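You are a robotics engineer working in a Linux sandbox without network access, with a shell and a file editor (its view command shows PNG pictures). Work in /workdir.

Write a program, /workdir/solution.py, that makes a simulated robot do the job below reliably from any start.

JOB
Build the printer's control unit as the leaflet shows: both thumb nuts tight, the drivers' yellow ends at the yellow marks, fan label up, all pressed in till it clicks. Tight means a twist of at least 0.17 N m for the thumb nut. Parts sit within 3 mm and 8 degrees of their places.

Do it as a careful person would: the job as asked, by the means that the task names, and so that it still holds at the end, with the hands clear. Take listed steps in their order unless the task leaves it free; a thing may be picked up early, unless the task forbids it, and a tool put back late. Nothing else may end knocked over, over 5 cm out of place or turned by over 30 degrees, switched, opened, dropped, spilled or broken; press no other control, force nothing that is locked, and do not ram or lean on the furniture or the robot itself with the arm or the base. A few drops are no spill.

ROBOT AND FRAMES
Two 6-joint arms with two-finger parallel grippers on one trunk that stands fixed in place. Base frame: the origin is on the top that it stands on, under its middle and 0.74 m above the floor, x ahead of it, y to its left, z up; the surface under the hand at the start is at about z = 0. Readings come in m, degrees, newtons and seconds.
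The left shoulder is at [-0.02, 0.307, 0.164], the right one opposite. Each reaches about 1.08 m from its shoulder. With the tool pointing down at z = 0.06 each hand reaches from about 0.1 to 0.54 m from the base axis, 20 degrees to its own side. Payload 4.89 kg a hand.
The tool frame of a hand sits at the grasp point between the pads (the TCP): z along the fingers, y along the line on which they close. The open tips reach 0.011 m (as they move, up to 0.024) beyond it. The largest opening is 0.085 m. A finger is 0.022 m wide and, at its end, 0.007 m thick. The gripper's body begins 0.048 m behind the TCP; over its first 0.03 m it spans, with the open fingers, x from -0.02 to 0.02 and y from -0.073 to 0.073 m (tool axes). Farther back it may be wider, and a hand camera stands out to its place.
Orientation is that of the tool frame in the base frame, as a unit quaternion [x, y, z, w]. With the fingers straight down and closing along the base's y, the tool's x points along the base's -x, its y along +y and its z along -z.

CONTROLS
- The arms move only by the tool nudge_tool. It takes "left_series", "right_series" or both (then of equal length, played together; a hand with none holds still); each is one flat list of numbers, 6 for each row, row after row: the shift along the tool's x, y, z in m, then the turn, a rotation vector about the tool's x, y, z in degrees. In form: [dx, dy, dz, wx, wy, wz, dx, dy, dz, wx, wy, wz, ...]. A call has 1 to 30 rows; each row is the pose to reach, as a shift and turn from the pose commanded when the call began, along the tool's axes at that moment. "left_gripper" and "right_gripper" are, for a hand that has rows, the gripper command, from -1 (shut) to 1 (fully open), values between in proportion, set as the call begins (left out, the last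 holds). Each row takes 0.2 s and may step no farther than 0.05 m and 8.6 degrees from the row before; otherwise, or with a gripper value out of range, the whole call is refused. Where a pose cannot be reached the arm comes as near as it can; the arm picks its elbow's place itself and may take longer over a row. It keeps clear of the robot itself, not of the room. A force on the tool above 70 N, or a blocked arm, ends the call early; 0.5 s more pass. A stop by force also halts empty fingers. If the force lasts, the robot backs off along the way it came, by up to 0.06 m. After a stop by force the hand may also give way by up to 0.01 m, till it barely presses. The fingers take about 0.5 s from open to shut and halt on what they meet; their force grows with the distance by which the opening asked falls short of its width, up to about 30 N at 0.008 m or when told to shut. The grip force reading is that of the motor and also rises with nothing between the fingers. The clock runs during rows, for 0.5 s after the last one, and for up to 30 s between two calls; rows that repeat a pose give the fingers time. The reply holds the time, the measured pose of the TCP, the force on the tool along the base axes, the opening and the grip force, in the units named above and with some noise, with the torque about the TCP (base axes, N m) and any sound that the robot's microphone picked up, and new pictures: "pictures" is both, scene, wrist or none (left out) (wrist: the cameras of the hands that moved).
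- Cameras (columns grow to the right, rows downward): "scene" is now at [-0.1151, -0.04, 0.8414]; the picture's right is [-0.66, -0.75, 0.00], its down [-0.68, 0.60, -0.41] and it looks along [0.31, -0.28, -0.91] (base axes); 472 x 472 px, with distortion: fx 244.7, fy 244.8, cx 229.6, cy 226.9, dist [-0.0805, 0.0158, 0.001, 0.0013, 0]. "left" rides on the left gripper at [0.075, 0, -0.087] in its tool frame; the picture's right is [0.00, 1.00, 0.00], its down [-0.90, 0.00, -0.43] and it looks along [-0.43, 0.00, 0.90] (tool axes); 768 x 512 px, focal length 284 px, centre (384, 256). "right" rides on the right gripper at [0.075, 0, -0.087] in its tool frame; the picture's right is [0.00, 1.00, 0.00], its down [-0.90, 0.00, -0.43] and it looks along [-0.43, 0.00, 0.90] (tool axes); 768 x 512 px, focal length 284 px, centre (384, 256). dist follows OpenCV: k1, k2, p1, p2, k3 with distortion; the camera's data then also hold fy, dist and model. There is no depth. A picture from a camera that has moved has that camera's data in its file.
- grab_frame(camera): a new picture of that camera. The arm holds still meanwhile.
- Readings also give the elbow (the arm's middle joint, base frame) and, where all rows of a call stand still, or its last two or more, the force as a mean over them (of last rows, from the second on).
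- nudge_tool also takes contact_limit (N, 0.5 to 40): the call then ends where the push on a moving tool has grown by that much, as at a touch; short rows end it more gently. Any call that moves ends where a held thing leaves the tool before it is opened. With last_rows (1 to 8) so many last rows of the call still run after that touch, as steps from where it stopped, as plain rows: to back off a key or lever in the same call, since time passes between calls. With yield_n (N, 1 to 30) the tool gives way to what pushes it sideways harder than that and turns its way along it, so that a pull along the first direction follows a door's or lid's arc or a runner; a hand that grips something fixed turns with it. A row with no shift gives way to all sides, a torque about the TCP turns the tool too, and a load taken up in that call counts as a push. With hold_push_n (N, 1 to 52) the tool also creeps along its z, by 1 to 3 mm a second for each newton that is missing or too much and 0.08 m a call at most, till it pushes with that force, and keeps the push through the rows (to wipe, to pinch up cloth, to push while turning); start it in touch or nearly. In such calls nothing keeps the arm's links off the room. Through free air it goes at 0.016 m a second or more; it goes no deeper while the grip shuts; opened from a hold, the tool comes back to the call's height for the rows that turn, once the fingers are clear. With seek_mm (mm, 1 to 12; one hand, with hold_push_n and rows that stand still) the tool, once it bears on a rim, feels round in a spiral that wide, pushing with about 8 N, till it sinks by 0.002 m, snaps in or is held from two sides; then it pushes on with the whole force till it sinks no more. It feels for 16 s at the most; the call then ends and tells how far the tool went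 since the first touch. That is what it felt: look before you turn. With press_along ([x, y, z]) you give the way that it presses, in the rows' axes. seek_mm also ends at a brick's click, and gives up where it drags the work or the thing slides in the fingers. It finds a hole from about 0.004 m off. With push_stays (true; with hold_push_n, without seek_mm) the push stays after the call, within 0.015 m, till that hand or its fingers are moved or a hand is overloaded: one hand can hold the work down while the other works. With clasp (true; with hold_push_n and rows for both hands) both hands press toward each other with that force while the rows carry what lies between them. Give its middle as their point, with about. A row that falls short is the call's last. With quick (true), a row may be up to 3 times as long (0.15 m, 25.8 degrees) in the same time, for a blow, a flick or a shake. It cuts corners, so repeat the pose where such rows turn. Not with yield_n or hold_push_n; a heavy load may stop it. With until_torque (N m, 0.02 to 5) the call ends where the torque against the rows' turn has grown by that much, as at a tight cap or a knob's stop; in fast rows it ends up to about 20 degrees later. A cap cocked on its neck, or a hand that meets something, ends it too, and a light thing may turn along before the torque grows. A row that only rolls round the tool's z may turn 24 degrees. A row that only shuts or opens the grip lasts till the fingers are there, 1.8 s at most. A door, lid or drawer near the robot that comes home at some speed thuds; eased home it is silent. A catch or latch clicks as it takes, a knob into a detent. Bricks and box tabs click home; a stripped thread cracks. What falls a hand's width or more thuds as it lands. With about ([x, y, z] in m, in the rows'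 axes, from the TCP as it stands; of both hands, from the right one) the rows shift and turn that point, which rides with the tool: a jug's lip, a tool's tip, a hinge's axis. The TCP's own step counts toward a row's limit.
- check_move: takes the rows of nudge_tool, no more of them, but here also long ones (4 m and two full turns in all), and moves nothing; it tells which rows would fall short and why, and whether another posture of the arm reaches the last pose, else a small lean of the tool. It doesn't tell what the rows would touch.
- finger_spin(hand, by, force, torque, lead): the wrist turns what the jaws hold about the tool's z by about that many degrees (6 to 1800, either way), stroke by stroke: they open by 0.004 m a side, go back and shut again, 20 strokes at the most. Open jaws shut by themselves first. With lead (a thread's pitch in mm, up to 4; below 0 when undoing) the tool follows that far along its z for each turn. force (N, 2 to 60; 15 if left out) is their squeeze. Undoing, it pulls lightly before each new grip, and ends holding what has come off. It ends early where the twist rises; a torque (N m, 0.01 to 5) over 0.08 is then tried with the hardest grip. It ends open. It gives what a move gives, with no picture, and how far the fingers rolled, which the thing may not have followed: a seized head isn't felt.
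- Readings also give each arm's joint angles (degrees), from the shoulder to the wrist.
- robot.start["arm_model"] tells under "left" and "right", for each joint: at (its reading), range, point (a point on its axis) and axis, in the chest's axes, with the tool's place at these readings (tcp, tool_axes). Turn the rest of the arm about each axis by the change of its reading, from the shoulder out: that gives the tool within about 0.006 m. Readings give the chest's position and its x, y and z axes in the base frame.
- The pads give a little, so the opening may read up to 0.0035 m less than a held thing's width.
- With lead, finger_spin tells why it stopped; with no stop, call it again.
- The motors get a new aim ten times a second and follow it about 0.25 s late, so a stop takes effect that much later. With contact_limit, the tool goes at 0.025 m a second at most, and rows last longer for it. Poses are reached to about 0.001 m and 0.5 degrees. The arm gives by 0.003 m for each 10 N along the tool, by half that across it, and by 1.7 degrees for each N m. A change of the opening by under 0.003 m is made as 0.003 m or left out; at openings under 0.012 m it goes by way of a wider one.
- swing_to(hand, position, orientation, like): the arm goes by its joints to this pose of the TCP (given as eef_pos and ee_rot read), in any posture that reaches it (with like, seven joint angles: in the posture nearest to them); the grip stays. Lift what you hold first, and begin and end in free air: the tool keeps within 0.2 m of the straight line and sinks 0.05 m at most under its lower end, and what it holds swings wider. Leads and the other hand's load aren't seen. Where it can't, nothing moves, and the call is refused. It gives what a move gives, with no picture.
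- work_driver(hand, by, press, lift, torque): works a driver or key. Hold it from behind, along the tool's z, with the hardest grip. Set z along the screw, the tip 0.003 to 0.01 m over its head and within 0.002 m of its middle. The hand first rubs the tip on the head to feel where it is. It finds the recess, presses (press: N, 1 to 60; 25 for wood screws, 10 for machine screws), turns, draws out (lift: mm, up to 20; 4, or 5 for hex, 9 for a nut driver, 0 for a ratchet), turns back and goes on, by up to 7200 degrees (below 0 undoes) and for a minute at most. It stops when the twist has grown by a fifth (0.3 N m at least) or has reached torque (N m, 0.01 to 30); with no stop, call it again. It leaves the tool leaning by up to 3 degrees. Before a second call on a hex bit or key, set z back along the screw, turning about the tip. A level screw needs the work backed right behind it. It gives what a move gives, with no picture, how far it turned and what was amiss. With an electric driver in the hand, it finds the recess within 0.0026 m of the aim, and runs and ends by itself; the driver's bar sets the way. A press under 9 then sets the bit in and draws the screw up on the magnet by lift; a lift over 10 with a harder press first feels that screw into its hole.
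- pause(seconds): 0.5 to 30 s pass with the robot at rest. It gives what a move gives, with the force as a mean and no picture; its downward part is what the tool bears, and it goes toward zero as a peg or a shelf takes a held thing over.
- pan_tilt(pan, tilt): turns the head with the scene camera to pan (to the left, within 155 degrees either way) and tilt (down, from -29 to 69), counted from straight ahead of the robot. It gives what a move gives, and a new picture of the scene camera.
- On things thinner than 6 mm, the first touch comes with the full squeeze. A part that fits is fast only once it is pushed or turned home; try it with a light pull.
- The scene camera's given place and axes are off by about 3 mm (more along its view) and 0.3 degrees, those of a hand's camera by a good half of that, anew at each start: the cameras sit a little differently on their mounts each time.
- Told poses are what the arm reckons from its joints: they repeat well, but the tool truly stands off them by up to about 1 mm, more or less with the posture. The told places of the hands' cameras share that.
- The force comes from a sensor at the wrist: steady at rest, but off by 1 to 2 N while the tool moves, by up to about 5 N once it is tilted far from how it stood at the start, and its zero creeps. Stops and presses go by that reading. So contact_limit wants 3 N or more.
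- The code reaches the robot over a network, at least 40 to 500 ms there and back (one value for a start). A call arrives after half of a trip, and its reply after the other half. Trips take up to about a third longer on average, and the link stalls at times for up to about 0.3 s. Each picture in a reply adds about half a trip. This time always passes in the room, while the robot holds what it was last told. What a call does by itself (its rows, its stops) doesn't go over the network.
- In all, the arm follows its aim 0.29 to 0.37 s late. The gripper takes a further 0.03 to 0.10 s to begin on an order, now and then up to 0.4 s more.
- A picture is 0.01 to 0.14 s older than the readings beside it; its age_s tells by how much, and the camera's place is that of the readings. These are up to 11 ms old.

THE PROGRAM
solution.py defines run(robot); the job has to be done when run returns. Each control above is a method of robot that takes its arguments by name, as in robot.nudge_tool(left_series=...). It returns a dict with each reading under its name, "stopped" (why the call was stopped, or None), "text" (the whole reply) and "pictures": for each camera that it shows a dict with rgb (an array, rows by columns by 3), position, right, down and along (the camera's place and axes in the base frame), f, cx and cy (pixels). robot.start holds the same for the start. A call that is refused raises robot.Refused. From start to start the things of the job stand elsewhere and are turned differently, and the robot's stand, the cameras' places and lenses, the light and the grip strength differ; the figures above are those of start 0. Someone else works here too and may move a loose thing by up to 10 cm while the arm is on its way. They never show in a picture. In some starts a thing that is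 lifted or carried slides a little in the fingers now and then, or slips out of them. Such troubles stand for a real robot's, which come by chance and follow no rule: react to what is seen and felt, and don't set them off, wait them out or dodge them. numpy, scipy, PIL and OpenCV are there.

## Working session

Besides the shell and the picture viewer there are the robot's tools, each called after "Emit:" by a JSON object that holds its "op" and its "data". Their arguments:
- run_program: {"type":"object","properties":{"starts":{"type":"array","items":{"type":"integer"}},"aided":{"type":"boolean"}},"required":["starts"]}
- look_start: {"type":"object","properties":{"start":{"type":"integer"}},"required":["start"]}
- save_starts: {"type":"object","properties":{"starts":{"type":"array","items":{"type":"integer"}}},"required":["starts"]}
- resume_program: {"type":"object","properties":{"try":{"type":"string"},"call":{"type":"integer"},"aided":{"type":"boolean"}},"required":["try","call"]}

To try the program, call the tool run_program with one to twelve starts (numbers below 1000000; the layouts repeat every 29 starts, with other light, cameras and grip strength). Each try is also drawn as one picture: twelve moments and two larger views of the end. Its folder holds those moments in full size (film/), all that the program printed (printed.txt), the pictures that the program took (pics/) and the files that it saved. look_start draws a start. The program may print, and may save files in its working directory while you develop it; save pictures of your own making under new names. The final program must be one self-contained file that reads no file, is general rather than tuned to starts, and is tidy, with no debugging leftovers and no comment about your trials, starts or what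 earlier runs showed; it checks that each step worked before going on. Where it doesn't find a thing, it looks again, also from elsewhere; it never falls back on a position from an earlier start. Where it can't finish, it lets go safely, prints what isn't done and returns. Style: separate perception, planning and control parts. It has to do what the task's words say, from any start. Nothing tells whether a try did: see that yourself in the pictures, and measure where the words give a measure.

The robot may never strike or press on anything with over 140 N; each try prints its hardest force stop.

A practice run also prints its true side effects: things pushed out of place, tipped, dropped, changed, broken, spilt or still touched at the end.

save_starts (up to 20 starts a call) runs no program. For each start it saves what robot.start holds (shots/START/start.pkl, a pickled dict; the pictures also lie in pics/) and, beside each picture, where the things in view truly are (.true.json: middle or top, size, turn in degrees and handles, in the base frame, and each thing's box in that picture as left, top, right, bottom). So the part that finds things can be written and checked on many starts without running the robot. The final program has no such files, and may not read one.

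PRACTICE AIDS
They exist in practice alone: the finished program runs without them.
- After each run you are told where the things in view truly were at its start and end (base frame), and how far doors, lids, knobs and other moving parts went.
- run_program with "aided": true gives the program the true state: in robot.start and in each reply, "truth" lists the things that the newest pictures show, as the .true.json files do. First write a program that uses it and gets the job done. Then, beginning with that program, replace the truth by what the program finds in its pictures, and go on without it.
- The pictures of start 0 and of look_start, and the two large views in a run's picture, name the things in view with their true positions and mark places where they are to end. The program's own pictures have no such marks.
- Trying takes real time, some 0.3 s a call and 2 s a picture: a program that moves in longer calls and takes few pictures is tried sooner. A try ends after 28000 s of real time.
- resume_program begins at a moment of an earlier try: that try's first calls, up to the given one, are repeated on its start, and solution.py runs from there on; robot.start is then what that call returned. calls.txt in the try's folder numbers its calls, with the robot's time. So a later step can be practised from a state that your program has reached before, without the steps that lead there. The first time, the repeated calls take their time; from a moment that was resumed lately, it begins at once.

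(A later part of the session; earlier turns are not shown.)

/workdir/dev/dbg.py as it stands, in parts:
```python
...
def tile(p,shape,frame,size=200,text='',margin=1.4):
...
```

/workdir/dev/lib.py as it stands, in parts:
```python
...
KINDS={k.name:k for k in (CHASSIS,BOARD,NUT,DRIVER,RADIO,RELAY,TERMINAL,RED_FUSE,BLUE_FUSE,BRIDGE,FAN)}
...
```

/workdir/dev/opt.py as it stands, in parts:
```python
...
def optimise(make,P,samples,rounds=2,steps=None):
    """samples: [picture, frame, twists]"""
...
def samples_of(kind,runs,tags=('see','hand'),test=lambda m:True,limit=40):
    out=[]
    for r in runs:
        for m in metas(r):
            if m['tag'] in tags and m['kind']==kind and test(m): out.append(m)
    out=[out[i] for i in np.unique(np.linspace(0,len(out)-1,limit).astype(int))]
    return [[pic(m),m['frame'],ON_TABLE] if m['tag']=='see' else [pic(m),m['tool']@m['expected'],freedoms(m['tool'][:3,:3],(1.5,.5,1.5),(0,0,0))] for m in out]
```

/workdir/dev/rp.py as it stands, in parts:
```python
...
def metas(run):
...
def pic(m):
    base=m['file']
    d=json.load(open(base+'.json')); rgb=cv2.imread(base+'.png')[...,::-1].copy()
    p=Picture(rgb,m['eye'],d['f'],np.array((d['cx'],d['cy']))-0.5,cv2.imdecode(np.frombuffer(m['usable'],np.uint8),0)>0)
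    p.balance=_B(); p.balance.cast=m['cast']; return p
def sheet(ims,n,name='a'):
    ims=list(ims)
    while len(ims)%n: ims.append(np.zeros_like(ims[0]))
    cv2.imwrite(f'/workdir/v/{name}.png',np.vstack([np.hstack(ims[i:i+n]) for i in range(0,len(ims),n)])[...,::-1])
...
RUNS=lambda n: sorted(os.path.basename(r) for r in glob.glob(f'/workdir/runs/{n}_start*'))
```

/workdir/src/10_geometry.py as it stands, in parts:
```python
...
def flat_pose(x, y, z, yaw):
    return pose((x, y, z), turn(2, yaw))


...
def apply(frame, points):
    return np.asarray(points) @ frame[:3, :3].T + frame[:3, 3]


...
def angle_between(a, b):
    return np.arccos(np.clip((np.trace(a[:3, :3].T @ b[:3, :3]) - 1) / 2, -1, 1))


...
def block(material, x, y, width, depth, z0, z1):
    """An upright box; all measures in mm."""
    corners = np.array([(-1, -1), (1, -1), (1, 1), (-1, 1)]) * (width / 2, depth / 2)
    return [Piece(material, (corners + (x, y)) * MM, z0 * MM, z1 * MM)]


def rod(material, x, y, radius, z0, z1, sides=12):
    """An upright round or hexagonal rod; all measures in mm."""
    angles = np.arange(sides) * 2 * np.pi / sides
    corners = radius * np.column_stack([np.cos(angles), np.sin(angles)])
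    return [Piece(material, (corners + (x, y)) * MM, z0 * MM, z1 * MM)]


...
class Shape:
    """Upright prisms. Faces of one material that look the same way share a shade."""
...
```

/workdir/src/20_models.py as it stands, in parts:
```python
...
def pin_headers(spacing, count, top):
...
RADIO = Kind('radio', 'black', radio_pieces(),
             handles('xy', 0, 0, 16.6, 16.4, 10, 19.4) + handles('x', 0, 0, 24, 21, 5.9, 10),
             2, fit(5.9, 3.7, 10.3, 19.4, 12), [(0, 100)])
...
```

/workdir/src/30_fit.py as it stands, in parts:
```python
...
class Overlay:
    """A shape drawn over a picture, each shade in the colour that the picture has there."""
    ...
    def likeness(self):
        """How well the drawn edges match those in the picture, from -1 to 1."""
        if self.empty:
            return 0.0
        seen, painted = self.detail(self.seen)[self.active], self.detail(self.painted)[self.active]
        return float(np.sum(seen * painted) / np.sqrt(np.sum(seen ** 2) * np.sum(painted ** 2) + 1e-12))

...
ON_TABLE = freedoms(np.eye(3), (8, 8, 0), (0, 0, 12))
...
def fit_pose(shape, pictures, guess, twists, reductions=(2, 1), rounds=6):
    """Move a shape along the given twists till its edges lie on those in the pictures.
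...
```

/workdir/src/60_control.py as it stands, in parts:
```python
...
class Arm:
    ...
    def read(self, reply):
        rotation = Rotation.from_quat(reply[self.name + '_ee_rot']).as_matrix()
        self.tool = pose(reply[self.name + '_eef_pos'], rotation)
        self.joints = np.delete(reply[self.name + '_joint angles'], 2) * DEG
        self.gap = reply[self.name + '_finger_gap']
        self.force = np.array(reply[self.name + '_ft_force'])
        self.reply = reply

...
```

Emit:
{"op": "run_program", "data": {"starts": [120,129,130,131,132,133,134,136,137,138], "aided": true}}

```text
start 120: the program ran to its end; ended at 847 s after 341 calls; force stops 0; side effects: none; picture: runs/018_start120/film.png
truly, at the start (base frame, m): controller chassis middle [0.21, -0.311, 0.02], turned 91.0 degrees; control board middle [0.148, -0.039, 0.014], turned -110.0 degrees; stepper driver middle [0.326, -0.489, 0.012], turned -102.0 degrees; stepper driver middle [0.238, -0.653, 0.007], turned 118.0 degrees; stepper driver middle [0.299, -0.544, 0.007], turned -38.0 degrees; terminal block middle [0.337, -0.602, 0.007], turned -92.0 degrees; terminal block middle [0.427, -0.3, 0.007], turned -112.0 degrees; terminal block middle [0.439, -0.425, 0.007], turned 148.0 degrees; blade fuse middle [0.471, -0.246, 0.003], turned -80.0 degrees; blade fuse middle [0.559, -0.049, 0.003], turned -143.0 degrees; relay middle [0.32, 0.029, 0.008], turned 51.0 degrees; radio module middle [0.468, -0.17, 0.009], turned -2.0 degrees; thumb nut middle [0.343, -0.403, 0.009], turned -125.0 degrees; thumb nut middle [0.401, -0.219, 0.009], turned 21.0 degrees; fan bridge middle [0.426, -0.634, 0.026], turned 148.0 degrees; board fan middle [0.423, -0.513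, 0.008], turned -87.0 degrees
truly, at the end (base frame, m): controller chassis middle [0.21, -0.311, 0.02], turned 91.0 degrees; control board middle [0.212, -0.362, 0.028], turned 92.0 degrees; stepper driver middle [0.207, -0.501, 0.007], turned 177.0 degrees; stepper driver middle [0.286, -0.534, 0.012], turned -180.0 degrees; stepper driver middle [0.238, -0.653, 0.007], turned 118.0 degrees; stepper driver middle [0.262, -0.074, 0.012], turned 120.0 degrees; stepper driver middle [0.22, -0.602, 0.007], turned 143.0 degrees; terminal block middle [0.337, -0.602, 0.007], turned -92.0 degrees; terminal block middle [0.439, -0.425, 0.007], turned 148.0 degrees; blade fuse middle [0.471, -0.246, 0.003], turned -80.0 degrees; blade fuse middle [0.559, -0.049, 0.003], turned -143.0 degrees; relay middle [0.32, 0.029, 0.008], turned 51.0 degrees; radio module middle [0.468, -0.17, 0.009], turned -2.0 degrees; thumb nut middle [0.401, -0.219, 0.009], turned 21.0 degrees; fan bridge middle [0.426, -0.634, 0.026], turned 148.0 degrees; board fan middle [0.423, -0.513, 0.008], turned -87.0 degrees
driver: the driver is not in its opening
driver: the driver is not in its opening
Not done: driver, driver, driver, radio, relay, terminal block, terminal block, terminal block, red fuse, blue fuse, fan bridge, fan

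start 129: the program ran to its end; ended at 697 s after 232 calls; force stops 0; side effects: none; picture: runs/018_start129/film.png
truly, at the start (base frame, m): controller chassis middle [0.257, -0.09, 0.02], turned -89.0 degrees; control board middle [0.288, 0.181, 0.014], turned -97.0 degrees; stepper driver middle [0.268, -0.301, 0.007], turned -67.0 degrees; stepper driver middle [0.202, -0.342, 0.012], turned -85.0 degrees; stepper driver middle [0.209, -0.293, 0.007], turned 72.0 degrees; stepper driver middle [0.43, -0.325, 0.007], turned 171.0 degrees; stepper driver middle [0.328, -0.279, 0.007], turned -94.0 degrees; terminal block middle [0.335, -0.413, 0.007], turned 133.0 degrees; terminal block middle [0.39, -0.34, 0.007], turned 89.0 degrees; terminal block middle [0.432, -0.003, 0.007], turned -3.0 degrees; blade fuse middle [0.383, 0.206, 0.003], turned 91.0 degrees; blade fuse middle [0.364, -0.014, 0.003], turned 60.0 degrees; relay middle [0.282, 0.372, 0.008], turned 131.0 degrees; radio module middle [0.42, -0.115, 0.009], turned 32.0 degrees; thumb nut middle [0.514, 0.03, 0.009], turned 116.0 degrees; thumb nut middle [0.416, 0.052, 0.009], turned -44.0 degrees
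truly, at the end (base frame, m): controller chassis middle [0.257, -0.09, 0.02], turned -89.0 degrees; control board middle [0.256, -0.04, 0.028], turned -89.0 degrees; stepper driver middle [0.287, -0.034, 0.03], turned -88.0 degrees; stepper driver middle [0.202, -0.342, 0.012], turned -85.0 degrees; stepper driver middle [0.209, -0.293, 0.007], turned 72.0 degrees; stepper driver middle [0.286, 0.025, 0.03], turned -89.0 degrees; stepper driver middle [0.289, -0.093, 0.03], turned -88.0 degrees; terminal block middle [0.335, -0.413, 0.007], turned 133.0 degrees; terminal block middle [0.39, -0.34, 0.007], turned 89.0 degrees; terminal block middle [0.432, -0.003, 0.007], turned -3.0 degrees; blade fuse middle [0.383, 0.206, 0.003], turned 91.0 degrees; blade fuse middle [0.364, -0.014, 0.003], turned 60.0 degrees; relay middle [0.282, 0.372, 0.008], turned 131.0 degrees; radio module middle [0.415, -0.107, 0.019], turned 29.0 degrees; thumb nut middle [0.514, 0.03, 0.009], turned 116.0 degrees; thumb nut middle [0.416, 0.052, 0.009], turned -44.0 degrees
board: the left arm did not get there (stopped in row 5 (left hand): the held thing left the tool; the commanded pose is now the measured one)
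radio: the radio is not in the fingers as it should be
radio: the radio is not in the fingers as it should be
radio: the radio is not in the fingers as it should be
radio: the radio is not in the fingers as it should be
Not done: radio, relay, terminal block, terminal block, terminal block, red fuse, blue fuse, fan bridge, fan

start 130: the program ran to its end; ended at 646 s after 207 calls; force stops 0; side effects: none; picture: runs/018_start130/film.png
truly, at the start (base frame, m): controller chassis middle [0.323, -0.444, 0.02], turned -90.0 degrees; control board middle [0.23, -0.177, 0.014], turned 128.0 degrees; stepper driver middle [0.181, -0.631, 0.007], turned -1.0 degrees; stepper driver middle [0.287, -0.638, 0.007], turned 3.0 degrees; stepper driver middle [0.152, -0.698, 0.007], turned 87.0 degrees; stepper driver middle [0.385, -0.669, 0.007], turned 82.0 degrees; stepper driver middle [0.258, -0.749, 0.012], turned -62.0 degrees; terminal block middle [0.238, -0.691, 0.007], turned 27.0 degrees; blade fuse middle [0.499, -0.18, 0.003], turned 98.0 degrees; blade fuse middle [0.526, -0.132, 0.003], turned -66.0 degrees; relay middle [0.445, -0.102, 0.008], turned 28.0 degrees; radio module middle [0.505, -0.358, 0.009], turned 92.0 degrees; thumb nut middle [0.504, -0.405, 0.009], turned -136.0 degrees; thumb nut middle [0.484, -0.273, 0.009], turned 152.0 degrees; fan bridge middle [0.454, -0.654, 0.032], turned 3.0 degrees; board fan middle [0.487, -0.5, 0.008], turned 4.0 degrees
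truly, at the end (base frame, m): controller chassis middle [0.323, -0.444, 0.02], turned -90.0 degrees; control board middle [0.324, -0.394, 0.028], turned -90.0 degrees; stepper driver middle [0.354, -0.449, 0.03], turned -90.0 degrees; stepper driver middle [0.355, -0.39, 0.03], turned -90.0 degrees; stepper driver middle [0.355, -0.331, 0.03], turned -90.0 degrees; blade fuse middle [0.499, -0.18, 0.003], turned 98.0 degrees; blade fuse middle [0.526, -0.132, 0.003], turned -66.0 degrees; relay middle [0.445, -0.102, 0.008], turned 28.0 degrees; radio module middle [0.458, -0.348, 0.019], turned 154.0 degrees; thumb nut middle [0.504, -0.405, 0.009], turned -136.0 degrees; thumb nut middle [0.484, -0.273, 0.009], turned 152.0 degrees; fan bridge middle [0.454, -0.654, 0.032], turned 3.0 degrees; board fan middle [0.487, -0.5, 0.008], turned 4.0 degrees; control unit leaflet middle [0.641, -0.421, 0.133], turned -91.0 degrees; fuse stand middle [0.403, -0.219, 0.006], turned -90.0 degrees; winder base middle [0.318, 0.361, 0.041], turned -90.0 degrees
radio: the radio is not in the fingers as it should be
radio: the radio is not in the fingers as it should be
radio: the radio is not where it was
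radio: the radio is not where it was
Not done: radio, relay, terminal block, terminal block, terminal block, red fuse, blue fuse, fan bridge, fan

start 131: the program ran to its end; ended at 1112 s after 429 calls; force stops 0; side effects: none; picture: runs/018_start131/film.png
truly, at the start (base frame, m): controller chassis middle [0.245, -0.143, 0.02], turned -54.0 degrees; control board middle [0.241, 0.212, 0.014], turned -70.0 degrees; stepper driver middle [0.285, -0.366, 0.007], turned -177.0 degrees; stepper driver middle [0.21, -0.365, 0.007], turned 24.0 degrees; stepper driver middle [0.266, -0.487, 0.007], turned -132.0 degrees; stepper driver middle [0.357, -0.342, 0.007], turned 56.0 degrees; stepper driver middle [0.407, -0.361, 0.007], turned -123.0 degrees; terminal block middle [0.329, -0.442, 0.007], turned -170.0 degrees; terminal block middle [0.495, -0.458, 0.007], turned -122.0 degrees; terminal block middle [0.56, -0.431, 0.007], turned 95.0 degrees; blade fuse middle [0.461, -0.032, 0.003], turned -79.0 degrees; blade fuse middle [0.515, 0.064, 0.003], turned 165.0 degrees; relay middle [0.454, 0.243, 0.008], turned 22.0 degrees; radio module middle [0.552, 0.138, 0.009], turned 69.0 degrees; thumb nut middle [0.439, -0.128, 0.009], turned 18.0 degrees; thumb nut middle [0.442, 0.016, 0.009], turned 98.0 degrees
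truly, at the end (base frame, m): controller chassis middle [0.245, -0.143, 0.02], turned -54.0 degrees; control board middle [0.215, -0.103, 0.028], turned -54.0 degrees; stepper driver middle [0.21, -0.365, 0.007], turned 24.0 degrees; stepper driver middle [0.266, -0.487, 0.007], turned -132.0 degrees; stepper driver middle [0.202, -0.033, 0.03], turned -54.0 degrees; terminal block middle [0.329, -0.442, 0.007], turned -170.0 degrees; blade fuse middle [0.461, -0.032, 0.003], turned -79.0 degrees; blade fuse middle [0.515, 0.064, 0.003], turned 165.0 degrees; relay middle [0.454, 0.243, 0.008], turned 22.0 degrees; radio module middle [0.288, 0.069, 0.019], turned 61.0 degrees; thumb nut middle [0.439, -0.128, 0.009], turned 18.0 degrees; thumb nut middle [0.442, 0.016, 0.009], turned 98.0 degrees; fan bridge middle [0.468, -0.349, 0.032], turned 0.0 degrees; board fan middle [0.501, -0.211, 0.008], turned 46.0 degrees; fuse stand middle [0.403, 0.081, 0.006], turned -90.0 degrees; planet gear middle [0.353, 0.386, 0.01], turned -68.0 degrees
driver: the driver is not in its opening
radio: the radio is not in the fingers as it should be
radio: the radio is not where it was
radio: the radio does not go in
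radio: the radio is not in its opening
Not done: radio, relay, terminal block, terminal block, terminal block, red fuse, blue fuse, fan bridge, fan

start 132: the program ran to its end; ended at 830 s after 304 calls; force stops 0; side effects: none; picture: runs/018_start132/film.png
truly, at the start (base frame, m): controller chassis middle [0.271, -0.111, 0.02], turned -90.0 degrees; control board middle [0.082, 0.188, 0.014], turned 82.0 degrees; stepper driver middle [0.108, -0.223, 0.012], turned -95.0 degrees; stepper driver middle [0.315, -0.377, 0.007], turned 57.0 degrees; stepper driver middle [0.079, -0.274, 0.007], turned -175.0 degrees; terminal block middle [0.076, -0.151, 0.007], turned -128.0 degrees; terminal block middle [0.314, -0.3, 0.007], turned -114.0 degrees; terminal block middle [0.146, -0.239, 0.007], turned 7.0 degrees; blade fuse middle [0.181, 0.094, 0.003], turned 34.0 degrees; blade fuse middle [0.403, -0.16, 0.003], turned 122.0 degrees; relay middle [0.558, 0.277, 0.008], turned 117.0 degrees; radio module middle [0.403, 0.334, 0.009], turned 49.0 degrees; thumb nut middle [0.41, -0.109, 0.009], turned -95.0 degrees; thumb nut middle [0.411, -0.046, 0.009], turned 170.0 degrees; fan bridge middle [0.47, -0.372, 0.026], turned -24.0 degrees; board fan middle [0.407, -0.222, 0.008], turned -12.0 degrees
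truly, at the end (base frame, m): controller chassis middle [0.272, -0.111, 0.02], turned -90.0 degrees; control board middle [0.271, -0.061, 0.028], turned -90.0 degrees; stepper driver middle [0.108, -0.223, 0.012], turned -95.0 degrees; stepper driver middle [0.303, 0.002, 0.03], turned -91.0 degrees; stepper driver middle [0.079, -0.274, 0.007], turned -175.0 degrees; stepper driver middle [0.302, -0.057, 0.03], turned -90.0 degrees; stepper driver middle [0.302, -0.116, 0.03], turned -90.0 degrees; terminal block middle [0.076, -0.151, 0.007], turned -128.0 degrees; terminal block middle [0.227, -0.333, 0.007], turned -121.0 degrees; terminal block middle [0.146, -0.239, 0.007], turned 7.0 degrees; blade fuse middle [0.181, 0.094, 0.003], turned 34.0 degrees; blade fuse middle [0.403, -0.16, 0.003], turned 122.0 degrees; relay middle [0.558, 0.277, 0.008], turned 117.0 degrees; radio module middle [0.358, 0.256, 0.019], turned 0.0 degrees; thumb nut middle [0.41, -0.109, 0.009], turned -95.0 degrees; thumb nut middle [0.411, -0.046, 0.009], turned 170.0 degrees
driver: the left arm did not get there (None)
radio: the radio is not where it was
radio: the radio is not where it was
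radio: the radio does not go in
radio: no radio is in sight and within reach
Not done: radio, relay, terminal block, terminal block, terminal block, red fuse, blue fuse, fan bridge, fan

start 133: the program ran to its end; ended at 801 s after 282 calls; force stops 0; side effects: none; picture: runs/018_start133/film.png
truly, at the start (base frame, m): controller chassis middle [0.256, -0.099, 0.02], turned -90.0 degrees; control board middle [0.165, 0.183, 0.014], turned -59.0 degrees; stepper driver middle [0.117, -0.254, 0.007], turned 113.0 degrees; stepper driver middle [0.051, -0.26, 0.007], turned -79.0 degrees; terminal block middle [0.346, -0.42, 0.007], turned -30.0 degrees; terminal block middle [0.458, -0.415, 0.007], turned 175.0 degrees; terminal block middle [0.492, -0.269, 0.007], turned -154.0 degrees; relay middle [0.426, 0.172, 0.008], turned 10.0 degrees; radio module middle [0.359, 0.267, 0.009], turned 12.0 degrees; thumb nut middle [0.372, -0.044, 0.009], turned 127.0 degrees; thumb nut middle [0.421, 0.069, 0.009], turned -34.0 degrees; fan bridge middle [0.372, -0.325, 0.026], turned -83.0 degrees; board fan middle [0.403, -0.231, 0.008], turned 121.0 degrees; control unit leaflet middle [0.598, -0.01, 0.133], turned -90.0 degrees; fuse stand middle [0.353, 0.131, 0.006], turned -90.0 degrees
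truly, at the end (base frame, m): controller chassis middle [0.256, -0.099, 0.02], turned -90.0 degrees; control board middle [0.257, -0.049, 0.028], turned -90.0 degrees; stepper driver middle [0.117, -0.254, 0.007], turned 113.0 degrees; stepper driver middle [0.141, -0.311, 0.007], turned 41.0 degrees; stepper driver middle [0.287, -0.103, 0.03], turned -90.0 degrees; terminal block middle [0.346, -0.42, 0.007], turned -30.0 degrees; terminal block middle [0.458, -0.415, 0.007], turned 175.0 degrees; terminal block middle [0.492, -0.269, 0.007], turned -154.0 degrees; blade fuse middle [0.282, 0.246, 0.003], turned 1.0 degrees; blade fuse middle [0.101, 0.003, 0.003], turned 34.0 degrees; radio module middle [0.239, 0.148, 0.019], turned -29.0 degrees; thumb nut middle [0.372, -0.044, 0.009], turned 127.0 degrees; thumb nut middle [0.421, 0.069, 0.009], turned -34.0 degrees; fan bridge middle [0.372, -0.325, 0.026], turned -83.0 degrees; board fan middle [0.403, -0.231, 0.008], turned 121.0 degrees; fuse stand middle [0.353, 0.131, 0.006], turned -90.0 degrees
radio: the radio is not in the fingers as it should be
radio: the radio is not in the fingers as it should be
radio: the radio is not in the fingers as it should be
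radio: the radio is not in its opening
Not done: radio, relay, terminal block, terminal block, terminal block, red fuse, blue fuse, fan bridge, fan

start 134: the program ran to its end; ended at 628 s after 206 calls; force stops 0; side effects: none; picture: runs/018_start134/film.png
truly, at the start (base frame, m): controller chassis middle [0.323, -0.094, 0.02], turned -90.0 degrees; control board middle [0.182, 0.209, 0.014], turned -101.0 degrees; stepper driver middle [0.331, -0.456, 0.007], turned 39.0 degrees; stepper driver middle [0.267, -0.304, 0.007], turned -148.0 degrees; terminal block middle [0.398, -0.313, 0.007], turned 33.0 degrees; terminal block middle [0.409, -0.387, 0.007], turned -153.0 degrees; terminal block middle [0.344, -0.378, 0.007], turned -91.0 degrees; blade fuse middle [0.5, 0.058, 0.003], turned -94.0 degrees; blade fuse middle [0.33, 0.258, 0.003], turned -2.0 degrees; relay middle [0.434, 0.368, 0.008], turned -174.0 degrees; radio module middle [0.233, 0.358, 0.009], turned -59.0 degrees; thumb nut middle [0.474, 0.008, 0.009], turned -97.0 degrees; thumb nut middle [0.441, -0.045, 0.009], turned -10.0 degrees; fan bridge middle [0.521, -0.354, 0.026], turned -114.0 degrees; board fan middle [0.446, -0.229, 0.008], turned -21.0 degrees; control unit leaflet middle [0.635, -0.056, 0.133], turned -92.0 degrees
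truly, at the end (base frame, m): controller chassis middle [0.323, -0.094, 0.02], turned -90.0 degrees; control board middle [0.323, -0.044, 0.028], turned -90.0 degrees; stepper driver middle [0.354, -0.099, 0.03], turned -90.0 degrees; stepper driver middle [0.235, -0.351, 0.007], turned -158.0 degrees; stepper driver middle [0.354, -0.04, 0.03], turned -90.0 degrees; stepper driver middle [0.267, -0.304, 0.007], turned -148.0 degrees; stepper driver middle [0.354, 0.019, 0.03], turned -90.0 degrees; blade fuse middle [0.5, 0.058, 0.003], turned -94.0 degrees; blade fuse middle [0.33, 0.258, 0.003], turned -2.0 degrees; relay middle [0.434, 0.368, 0.008], turned -174.0 degrees; radio module middle [0.276, 0.15, 0.019], turned -59.0 degrees; thumb nut middle [0.474, 0.008, 0.009], turned -97.0 degrees; thumb nut middle [0.441, -0.045, 0.009], turned -10.0 degrees; fan bridge middle [0.521, -0.354, 0.026], turned -114.0 degrees; board fan middle [0.446, -0.229, 0.008], turned -21.0 degrees; fuse stand middle [0.403, 0.131, 0.006], turned -90.0 degrees
radio: no way for the right arm
radio: the radio is not in the fingers as it should be
radio: the radio is not in the fingers as it should be
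radio: the radio is not in the fingers as it should be
Not done: radio, relay, terminal block, terminal block, terminal block, red fuse, blue fuse, fan bridge, fan

start 136: the program ran to its end; ended at 716 s after 233 calls; force stops 0; side effects: none; picture: runs/018_start136/film.png
truly, at the start (base frame, m): controller chassis middle [0.259, -0.101, 0.02], turned -75.0 degrees; control board middle [0.172, 0.207, 0.014], turned 125.0 degrees; stepper driver middle [0.291, -0.324, 0.012], turned -80.0 degrees; stepper driver middle [0.116, -0.25, 0.007], turned 177.0 degrees; stepper driver middle [0.34, -0.375, 0.007], turned -61.0 degrees; stepper driver middle [0.317, -0.434, 0.007], turned -164.0 degrees; terminal block middle [0.398, -0.331, 0.007], turned 80.0 degrees; terminal block middle [0.472, -0.42, 0.007], turned 39.0 degrees; terminal block middle [0.454, -0.231, 0.007], turned -134.0 degrees; blade fuse middle [0.43, -0.275, 0.003], turned -51.0 degrees; blade fuse middle [0.367, 0.265, 0.003], turned -158.0 degrees; relay middle [0.452, 0.214, 0.008], turned 68.0 degrees; radio module middle [0.484, 0.114, 0.009], turned 127.0 degrees; thumb nut middle [0.513, -0.064, 0.009], turned 132.0 degrees; thumb nut middle [0.435, 0.021, 0.009], turned 178.0 degrees; fan bridge middle [0.557, -0.375, 0.026], turned 1.0 degrees
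truly, at the end (base frame, m): controller chassis middle [0.259, -0.101, 0.02], turned -75.0 degrees; control board middle [0.246, -0.053, 0.028], turned -75.0 degrees; stepper driver middle [0.259, 0.017, 0.03], turned -75.0 degrees; stepper driver middle [0.116, -0.25, 0.007], turned 177.0 degrees; stepper driver middle [0.184, -0.345, 0.007], turned 104.0 degrees; stepper driver middle [0.291, -0.097, 0.03], turned -75.0 degrees; stepper driver middle [0.275, -0.04, 0.03], turned -75.0 degrees; terminal block middle [0.398, -0.331, 0.007], turned 80.0 degrees; terminal block middle [0.472, -0.42, 0.007], turned 39.0 degrees; terminal block middle [0.454, -0.231, 0.007], turned -134.0 degrees; blade fuse middle [0.367, 0.265, 0.003], turned -158.0 degrees; relay middle [0.452, 0.214, 0.008], turned 68.0 degrees; radio module middle [0.362, 0.053, 0.019], turned 123.0 degrees; thumb nut middle [0.513, -0.064, 0.009], turned 132.0 degrees; thumb nut middle [0.435, 0.021, 0.009], turned 178.0 degrees; fan bridge middle [0.557, -0.375, 0.026], turned 1.0 degrees
driver: the driver is not where it was
radio: the radio is not in the fingers as it should be
radio: the radio is not in the fingers as it should be
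radio: the radio is not in the fingers as it should be
radio: the radio is not in the fingers as it should be
Not done: radio, relay, terminal block, terminal block, terminal block, red fuse, blue fuse, fan bridge, fan

start 137: the program ran to its end; ended at 733 s after 254 calls; force stops 0; side effects: none; picture: runs/018_start137/film.png
truly, at the start (base frame, m): controller chassis middle [0.323, -0.144, 0.02], turned -90.0 degrees; control board middle [0.225, 0.201, 0.014], turned -60.0 degrees; stepper driver middle [0.33, -0.336, 0.007], turned 87.0 degrees; stepper driver middle [0.228, -0.379, 0.007], turned -176.0 degrees; stepper driver middle [0.237, -0.444, 0.007], turned 57.0 degrees; stepper driver middle [0.301, -0.384, 0.007], turned -13.0 degrees; stepper driver middle [0.294, -0.506, 0.007], turned 20.0 degrees; terminal block middle [0.198, -0.088, 0.007], turned 12.0 degrees; terminal block middle [0.173, -0.346, 0.007], turned -169.0 degrees; terminal block middle [0.534, -0.381, 0.007], turned -80.0 degrees; blade fuse middle [0.353, 0.245, 0.003], turned 111.0 degrees; blade fuse middle [0.425, 0.23, 0.003], turned 95.0 degrees; relay middle [0.491, -0.063, 0.008], turned 21.0 degrees; radio module middle [0.466, 0.108, 0.009], turned -156.0 degrees; thumb nut middle [0.487, -0.132, 0.009], turned 43.0 degrees; thumb nut middle [0.443, -0.023, 0.009], turned 61.0 degrees
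truly, at the end (base frame, m): controller chassis middle [0.323, -0.144, 0.02], turned -90.0 degrees; control board middle [0.323, -0.095, 0.028], turned -90.0 degrees; stepper driver middle [0.33, -0.336, 0.007], turned 87.0 degrees; stepper driver middle [0.354, -0.149, 0.03], turned -90.0 degrees; stepper driver middle [0.304, -0.347, 0.007], turned -97.0 degrees; stepper driver middle [0.354, -0.031, 0.03], turned -90.0 degrees; stepper driver middle [0.354, -0.09, 0.03], turned -90.0 degrees; terminal block middle [0.198, -0.088, 0.007], turned 12.0 degrees; terminal block middle [0.173, -0.346, 0.007], turned -169.0 degrees; terminal block middle [0.534, -0.381, 0.007], turned -80.0 degrees; blade fuse middle [0.353, 0.245, 0.003], turned 111.0 degrees; blade fuse middle [0.425, 0.23, 0.003], turned 95.0 degrees; relay middle [0.491, -0.063, 0.008], turned 21.0 degrees; radio module middle [0.291, 0.098, 0.019], turned -149.0 degrees; thumb nut middle [0.487, -0.132, 0.009], turned 43.0 degrees; thumb nut middle [0.443, -0.023, 0.009], turned 61.0 degrees
driver: the left arm did not get there (stopped in row 14 (left hand): the held thing left the tool; the commanded pose is now the measured one)
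radio: the radio is not where it was
radio: the radio is not in the fingers as it should be
radio: the radio is not in the fingers as it should be
radio: the radio is not where it was
Not done: radio, relay, terminal block, terminal block, terminal block, red fuse, blue fuse, fan bridge, fan

start 138: the program ran to its end; ended at 805 s after 282 calls; force stops 0; side effects: none; picture: runs/018_start138/film.png
truly, at the start (base frame, m): controller chassis middle [0.241, -0.362, 0.02], turned -90.0 degrees; control board middle [0.062, -0.131, 0.014], turned -175.0 degrees; stepper driver middle [0.21, -0.601, 0.007], turned 93.0 degrees; stepper driver middle [0.152, -0.636, 0.007], turned -20.0 degrees; stepper driver middle [0.15, -0.763, 0.007], turned -35.0 degrees; stepper driver middle [0.287, -0.605, 0.007], turned 91.0 degrees; stepper driver middle [0.263, -0.741, 0.007], turned -31.0 degrees; terminal block middle [0.407, -0.326, 0.007], turned -78.0 degrees; terminal block middle [0.435, -0.598, 0.007], turned 51.0 degrees; terminal block middle [0.354, -0.422, 0.007], turned -162.0 degrees; blade fuse middle [0.426, -0.07, 0.003], turned -178.0 degrees; blade fuse middle [0.361, -0.242, 0.003], turned -10.0 degrees; relay middle [0.313, -0.081, 0.008], turned 129.0 degrees; radio module middle [0.389, 0.022, 0.009], turned 9.0 degrees; thumb nut middle [0.459, -0.335, 0.009], turned 2.0 degrees; thumb nut middle [0.413, -0.215, 0.009], turned 97.0 degrees
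truly, at the end (base frame, m): controller chassis middle [0.242, -0.362, 0.02], turned -90.0 degrees; control board middle [0.241, -0.311, 0.028], turned -90.0 degrees; stepper driver middle [0.21, -0.601, 0.007], turned 93.0 degrees; stepper driver middle [0.272, -0.247, 0.03], turned -90.0 degrees; stepper driver middle [0.15, -0.763, 0.007], turned -35.0 degrees; stepper driver middle [0.272, -0.306, 0.03], turned -90.0 degrees; stepper driver middle [0.272, -0.365, 0.03], turned -90.0 degrees; terminal block middle [0.407, -0.326, 0.007], turned -78.0 degrees; terminal block middle [0.435, -0.598, 0.007], turned 51.0 degrees; terminal block middle [0.354, -0.422, 0.007], turned -162.0 degrees; blade fuse middle [0.426, -0.07, 0.003], turned -178.0 degrees; relay middle [0.313, -0.081, 0.008], turned 129.0 degrees; radio module middle [0.366, 0.01, 0.019], turned -30.0 degrees; thumb nut middle [0.459, -0.335, 0.009], turned 2.0 degrees; thumb nut middle [0.413, -0.215, 0.009], turned 97.0 degrees; fan bridge middle [0.409, -0.7, 0.026], turned 118.0 degrees
radio: the radio is not where it was
radio: the radio is not where it was
radio: the radio is not where it was
radio: the radio does not go in
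Not done: radio, relay, terminal block, terminal block, terminal block, red fuse, blue fuse, fan bridge, fan
```

```bash
cd /workdir; grep -h "truth\|radio" runs/018_start129/log.txt | cut -c1-200 | head -12; grep -h "picked\|TROUBLE the radio" runs/018_start1{30,33,36}/log.txt | tail -4 | cut -c1-120; grep -h -A8 "gripper': -1" runs/018_start129/calls.log | grep finger_gap | tail -8 | tr '\n' ' '; cat > dev/t91.py <<'E'
exec(open('/workdir/dev/rp.py').read())
kind=KINDS[sys.argv[2]]; tag=sys.argv[3]; n=int(sys.argv[4])
S=[m for r in RUNS(sys.argv[1]) for m in metas(r) if m['tag']==tag and m['kind']==kind.name and (len(sys.argv)<6 or eval(sys.argv[5]))]
S=[S[i] for i in np.unique(np.linspace(0,len(S)-1,n).astype(int))]; ims=[]
for j in range(0,len(S),6):
  for e in (0,1):
    for m in (S+S)[j:j+6]:
        f=m['frame'] if tag=='see' else m['tool']@(m['expected'] if m['frame'] is None else m['frame']); p=pic(m)
        ims.append(tile(p,kind.shape,f,250,f"{m['run'][-3:]}/{m['n']} {Overlay(p,kind.shape,f).likeness():.2f}",1.3,e))
sheet(ims,6)
E
python dev/t91.py 018 radio see 12
```

```text
[153 450s] ===== radio wall 515 cpu 81 mem 137
[154 453s] examine radio L0.93 A0.52 B0.98 OK [ 0.4192 -0.114   0.0093] [ 0.    0.98 -0.17] [-0.3 -0.1 -0.8] [ 0.  -0.9  0.2] [('radio module', [0.8, -1.0, -0.3], 100)]
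[154 453s] plan radio left table  lean 44 56 w 16.6 area 52 [ 0.414 -0.106] 3.9s
[155 460s] see radio L0.93 A0.74 B1.00 OK [ 0.4199 -0.1146  0.0093] [ 0.    0.98 -0.17] [0.2 0.2 0.9] [ 0.   0.1 -0. ] [('radio module', [0.1, -0.4, -0.3], 100)]
[160 471s] inhand radio  0.75 [-0.3 -0.4 -0. ] [-0. -0. -0.]
[162 476s] let_go radio foot z 0.8 F [-0.1 -1.1  1.2]
[164 479s] plan radio left final  lean 0 0 w 16.4 area 130 [ 0.2541 -0.0917] 0.4s
[166 484s] see radio L0.65 A0.31 B1.00 OK [ 0.4148 -0.1057  0.0188] [0. 0. 1.] [ 0.8 -0.1  0. ] [ 0.   0.  -0.8] [('radio module', [0.2, -0.3, 0.3], 0)]
[169 490s] TROUBLE the radio is not in the fingers as it should be ['carry_out', 'move_on', 'pick', 'check']
[184 541s] examine radio L0.74 A0.68 B1.00 OK [ 0.4157 -0.1048  0.0188] [0. 0. 1.] [ 1.2 -0.5  0. ] [ 0.   0.  -0.3] [('radio module', [-0.7, -1.2, 0.3], 0)]
[184 541s] plan radio left final  lean 0 0 w 16.4 area 130 [ 0.2563 -0.0911] 1.2s
[186 553s] see radio L0.63 A0.33 B1.00 OK [ 0.4151 -0.1056  0.0188] [0. 0. 1.] [-0.9 -0.4  0. ] [0.  0.  0.5] [('radio module', [-0.1, -0.4, 0.3], 0)]
[166 495s] TROUBLE the radio is not in the fingers as it should be ['carry_out', 'move_on', 'pick', 'check']
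[188 568s] TROUBLE the radio is not in the fingers as it should be ['carry_out', 'move_on', 'pick', 'check']
[209 640s] TROUBLE the radio is not in the fingers as it should be ['carry_out', 'move_on', 'pick', 'check']
[230 711s] TROUBLE the radio is not in the fingers as it should be ['carry_out', 'move_on', 'pick', 'check']
    left_finger_gap: 0.0204     left_finger_gap: 0.0283     left_finger_gap: 0.012     left_finger_gap: 0.0172     left_finger_gap: 0.0192     left_finger_gap: 0.0192     left_finger_gap: 0.0848     left_finger_gap: 0.0848 
```

View /workdir/v/a.png

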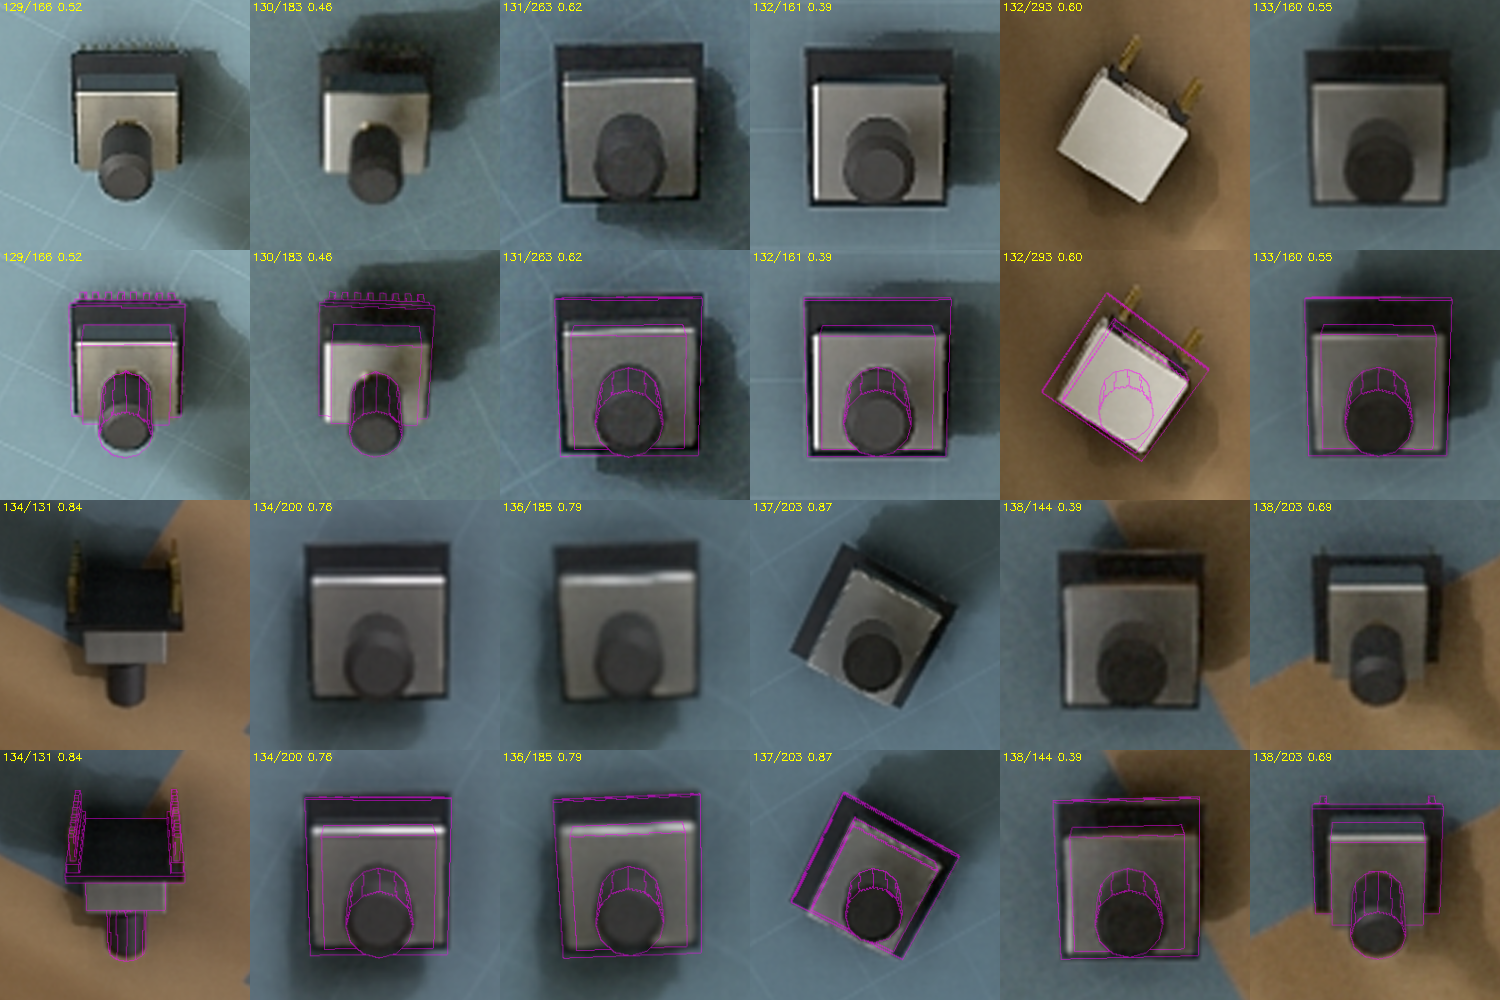

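```bash
cd /workdir && cat > dev/t92.py <<'E'
exec(open('/workdir/dev/opt.py').read())
cv2.setNumThreads(1)
def make(w=24,d=22,z0=8.3,z1=10,cw=16.6,cd=19.5,ct=19.4,r=4.4,a0=23,top=37.5,sp=21,cx=0,cy=0):
    return (pin_headers(sp, 8, z0) + block('black pcb', 0, 0, w, d, z0, z1) + block('steel', cx, cy, cw, cd, z1, ct) + rod('brass nut', 0, 0, 3, ct, a0, 6) + rod('black antenna', 0, 0, r, a0, top))
P=dict(w=24,d=22,z0=8.3,z1=10,cw=16.6,cd=19.5,ct=19.4,r=4.4,a0=23,top=37.5,sp=21)
up=sys.argv[1]=='up'
S=samples_of('radio',RUNS('018'),('see',),lambda m:(m['frame'][2,2]>0.9)==up and any(t['name']=='radio module' and np.linalg.norm(np.array(t['centre'][:2])-apply(m['frame'],RADIO.shape.centre)[:2])<0.005 for t in m['truth']),24)
sh=Shape(make(**P))
if up:
  for s in S:
    o=sorted((fit_pose(sh,[s[0]],s[1]@flat_pose(0,0,0,a),ON_TABLE) for a in (0,np.pi/2)),key=lambda x:-x[1]); print(f'{o[0][1]:.2f}/{o[1][1]:.2f}{"*"*int(angle_between(o[0][0],s[1])>1)}',end=' '); s[1]=o[0][0]
print(len(S)); optimise(make,P,S,2)
E
(python dev/t92.py up > /tmp/a0 2>&1 & python dev/t92.py lie > /tmp/a1 2>&1; wait); cat /tmp/a0 /tmp/a1; grep -h "picked" -B3 runs/018_start13[0-8]/log.txt | grep -A1 "see radio" | grep picked | cut -c1-40 | awk '{print $4}' | tr '\n' ' '; for r in 120 131; do grep -E "TROUBLE|feed|feel|walled|press|inhand|plan" runs/018_start$r/log.txt | grep -B7 -m1 "TROUBLE" | cut -c1-190; done; grep -B4 -m1 TROUBLE runs/018_start13[246]/log.txt | cut -c14-230
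```

```text
0.70/0.48 0.74/0.58 0.76/0.50 0.74/0.42 0.77/0.47 0.85/0.50 0.84/0.44 0.85/0.47 0.82/0.39 0.83/0.52 0.75/0.57 0.85/0.65 0.90/0.54* 0.81/0.61 0.91/0.57* 0.59/0.49* 0.69/0.57 0.72/0.40 0.79/0.53 0.76/0.51 0.73/0.41 0.72/0.42 0.74/0.39 0.77/0.54 24
0.7858 {'w': 24, 'd': 22.3, 'z0': 8.6, 'z1': 10.6, 'cw': 16.9, 'cd': 19.5, 'ct': 19.1, 'r': 4.4, 'a0': 23.6, 'top': 37.5, 'sp': 21.3}
0.7919 {'w': 23.85, 'd': 22.3, 'z0': 8.6, 'z1': 10.6, 'cw': 17.05, 'cd': 19.5, 'ct': 19.1, 'r': 4.55, 'a0': 23.9, 'top': 37.05, 'sp': 21.3}
22
0.8702 {'w': 24, 'd': 22, 'z0': 8.6, 'z1': 10, 'cw': 16.9, 'cd': 19.2, 'ct': 19.4, 'r': 4.4, 'a0': 23, 'top': 37.2, 'sp': 21}
0.8732 {'w': 24, 'd': 22.15, 'z0': 8.6, 'z1': 10, 'cw': 16.9, 'cd': 19.2, 'ct': 19.4, 'r': 4.4, 'a0': 23, 'top': 37.2, 'sp': 21.15}
0.0167 0.0167 0.0243 0.0167 0.0186 0.0186 0.0169 0.0173 0.0168 0.0167 0.017 0.0167 0.0175 0.0173 0.0168 0.0168 [38 142s] inhand driver  0.62 [-0.6  0.1 -0.1] [-0. -0.  0.]
[42 150s] plan driver left final  lean 35 35 w 12.0 area 60 [ 0.1833 -0.4261] 0.2s
[50 174s] inhand driver  0.43 [-1.1 -0.1 -0.4] [-0. -0.  0.]
[51 178s] inhand driver  0.69 [-0.3 -0.3 -0.2] [-0. -0.  0.]
[53 183s] feed driver True short 0.0 calls 1 [-0.1  0.1  1.5] [ 0.1 -0.1  0.1] tool [ 0.9 -0.1 -0. ]
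[58 190s] press [14, 24, 34, 44] calls 4 click False moved [1.1 0.  3.2] gap 0.0121
[60 192s] walled False 4.6
[60 192s] TROUBLE the driver is not in its opening ['carry_out', 'move_on', 'seat_part']
[186 504s] feed driver False short 0.0 calls 39 [1.2 0.8 1.4] [ 0.   0.4 -0. ] tool [ 1.   1.2 -0. ]
[187 504s] inhand driver  0.7 [-0.5 -0.1 -0. ] [ 0. -0. -0.]
[191 513s] walled False 1.5
[195 521s] feel driver True rim 1.7 probes 4 moved [ 0.   0.3 -1.9] F [-0.2 -0.4 -0.2]
[196 522s] feed driver True short 0.0 calls 8 [ 1.1  0.1 -0.7] [-0.2 -0.  -0.1] tool [0.  1.1 0. ]
[201 530s] press [14, 24, 34, 44] calls 4 click False moved [ 1.3  0.3 -1.6] gap 0.0122
[203 532s] walled False -2.3
[203 532s] TROUBLE the driver is not in its opening ['carry_out', 'move_on', 'seat_part']
t132/log.txt-[97 277s] press [14, 24, 34, 44] calls 2 click True moved [ 0.3 -0.2 -1.1] gap 0.0119
t132/log.txt-[97 277s] let_go driver foot z 17.9 F [-0.4 -0.4  1.4]
t132/log.txt-[99 280s] result True
t132/log.txt-[99 280s] ===== driver wall 335 cpu 50 mem 129
t132/log.txt:[100 285s] TROUBLE the left arm did not get there (None) ['examine', 'look_at', 'travel', 'cross', 'fly', 'follow']

t134/log.txt-[115 334s] result True
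t134/log.txt-[115 334s] ===== radio wall 416 cpu 66 mem 137
t134/log.txt-[116 339s] examine radio L0.81 A0.57 B0.97 OK [0.2326 0.3579 0.0093] [ 0.    0.98 -0.17] [-0.6  0.   0.1] [ 0.   1.7 -0.3] [('radio module', [0.4, 0.1, -0.3], 100)]
t134/log.txt-[116 339s] plan radio right table  lean 0 0 w 16.6 area 97 [0.2596 0.2098] 5.2s
t134/log.txt:[117 346s] TROUBLE no way for the right arm ['move_on', 'pick', 'travel', 'cross']

t136/log.txt-[98 297s] let_go driver foot z -0.1 F [-0.3  1.1  0.8]
t136/log.txt-[100 300s] plan driver left final  lean 0 0 w 12.0 area 154 [ 0.2892 -0.0968] 0.3s
t136/log.txt-[102 310s] see driver L0.36 A-1.15 B1.00 NO [ 0.3061 -0.3344  0.0118] [0. 0. 1.] [-0.4  0.2  0. ] [ 0.   0.  -2.3] []
t136/log.txt-[103 313s] examine driver L0.60 A-1.18 B1.00 NO [ 0.2915 -0.3496  0.0098] [ 0.   -0.99 -0.12] [-16.   26.6  11.2] [  -1.8  133.8 -118.9] []
t136/log.txt:[103 313s] TROUBLE the driver is not where it was ['carry_out', 'move_on', 'pick']
```

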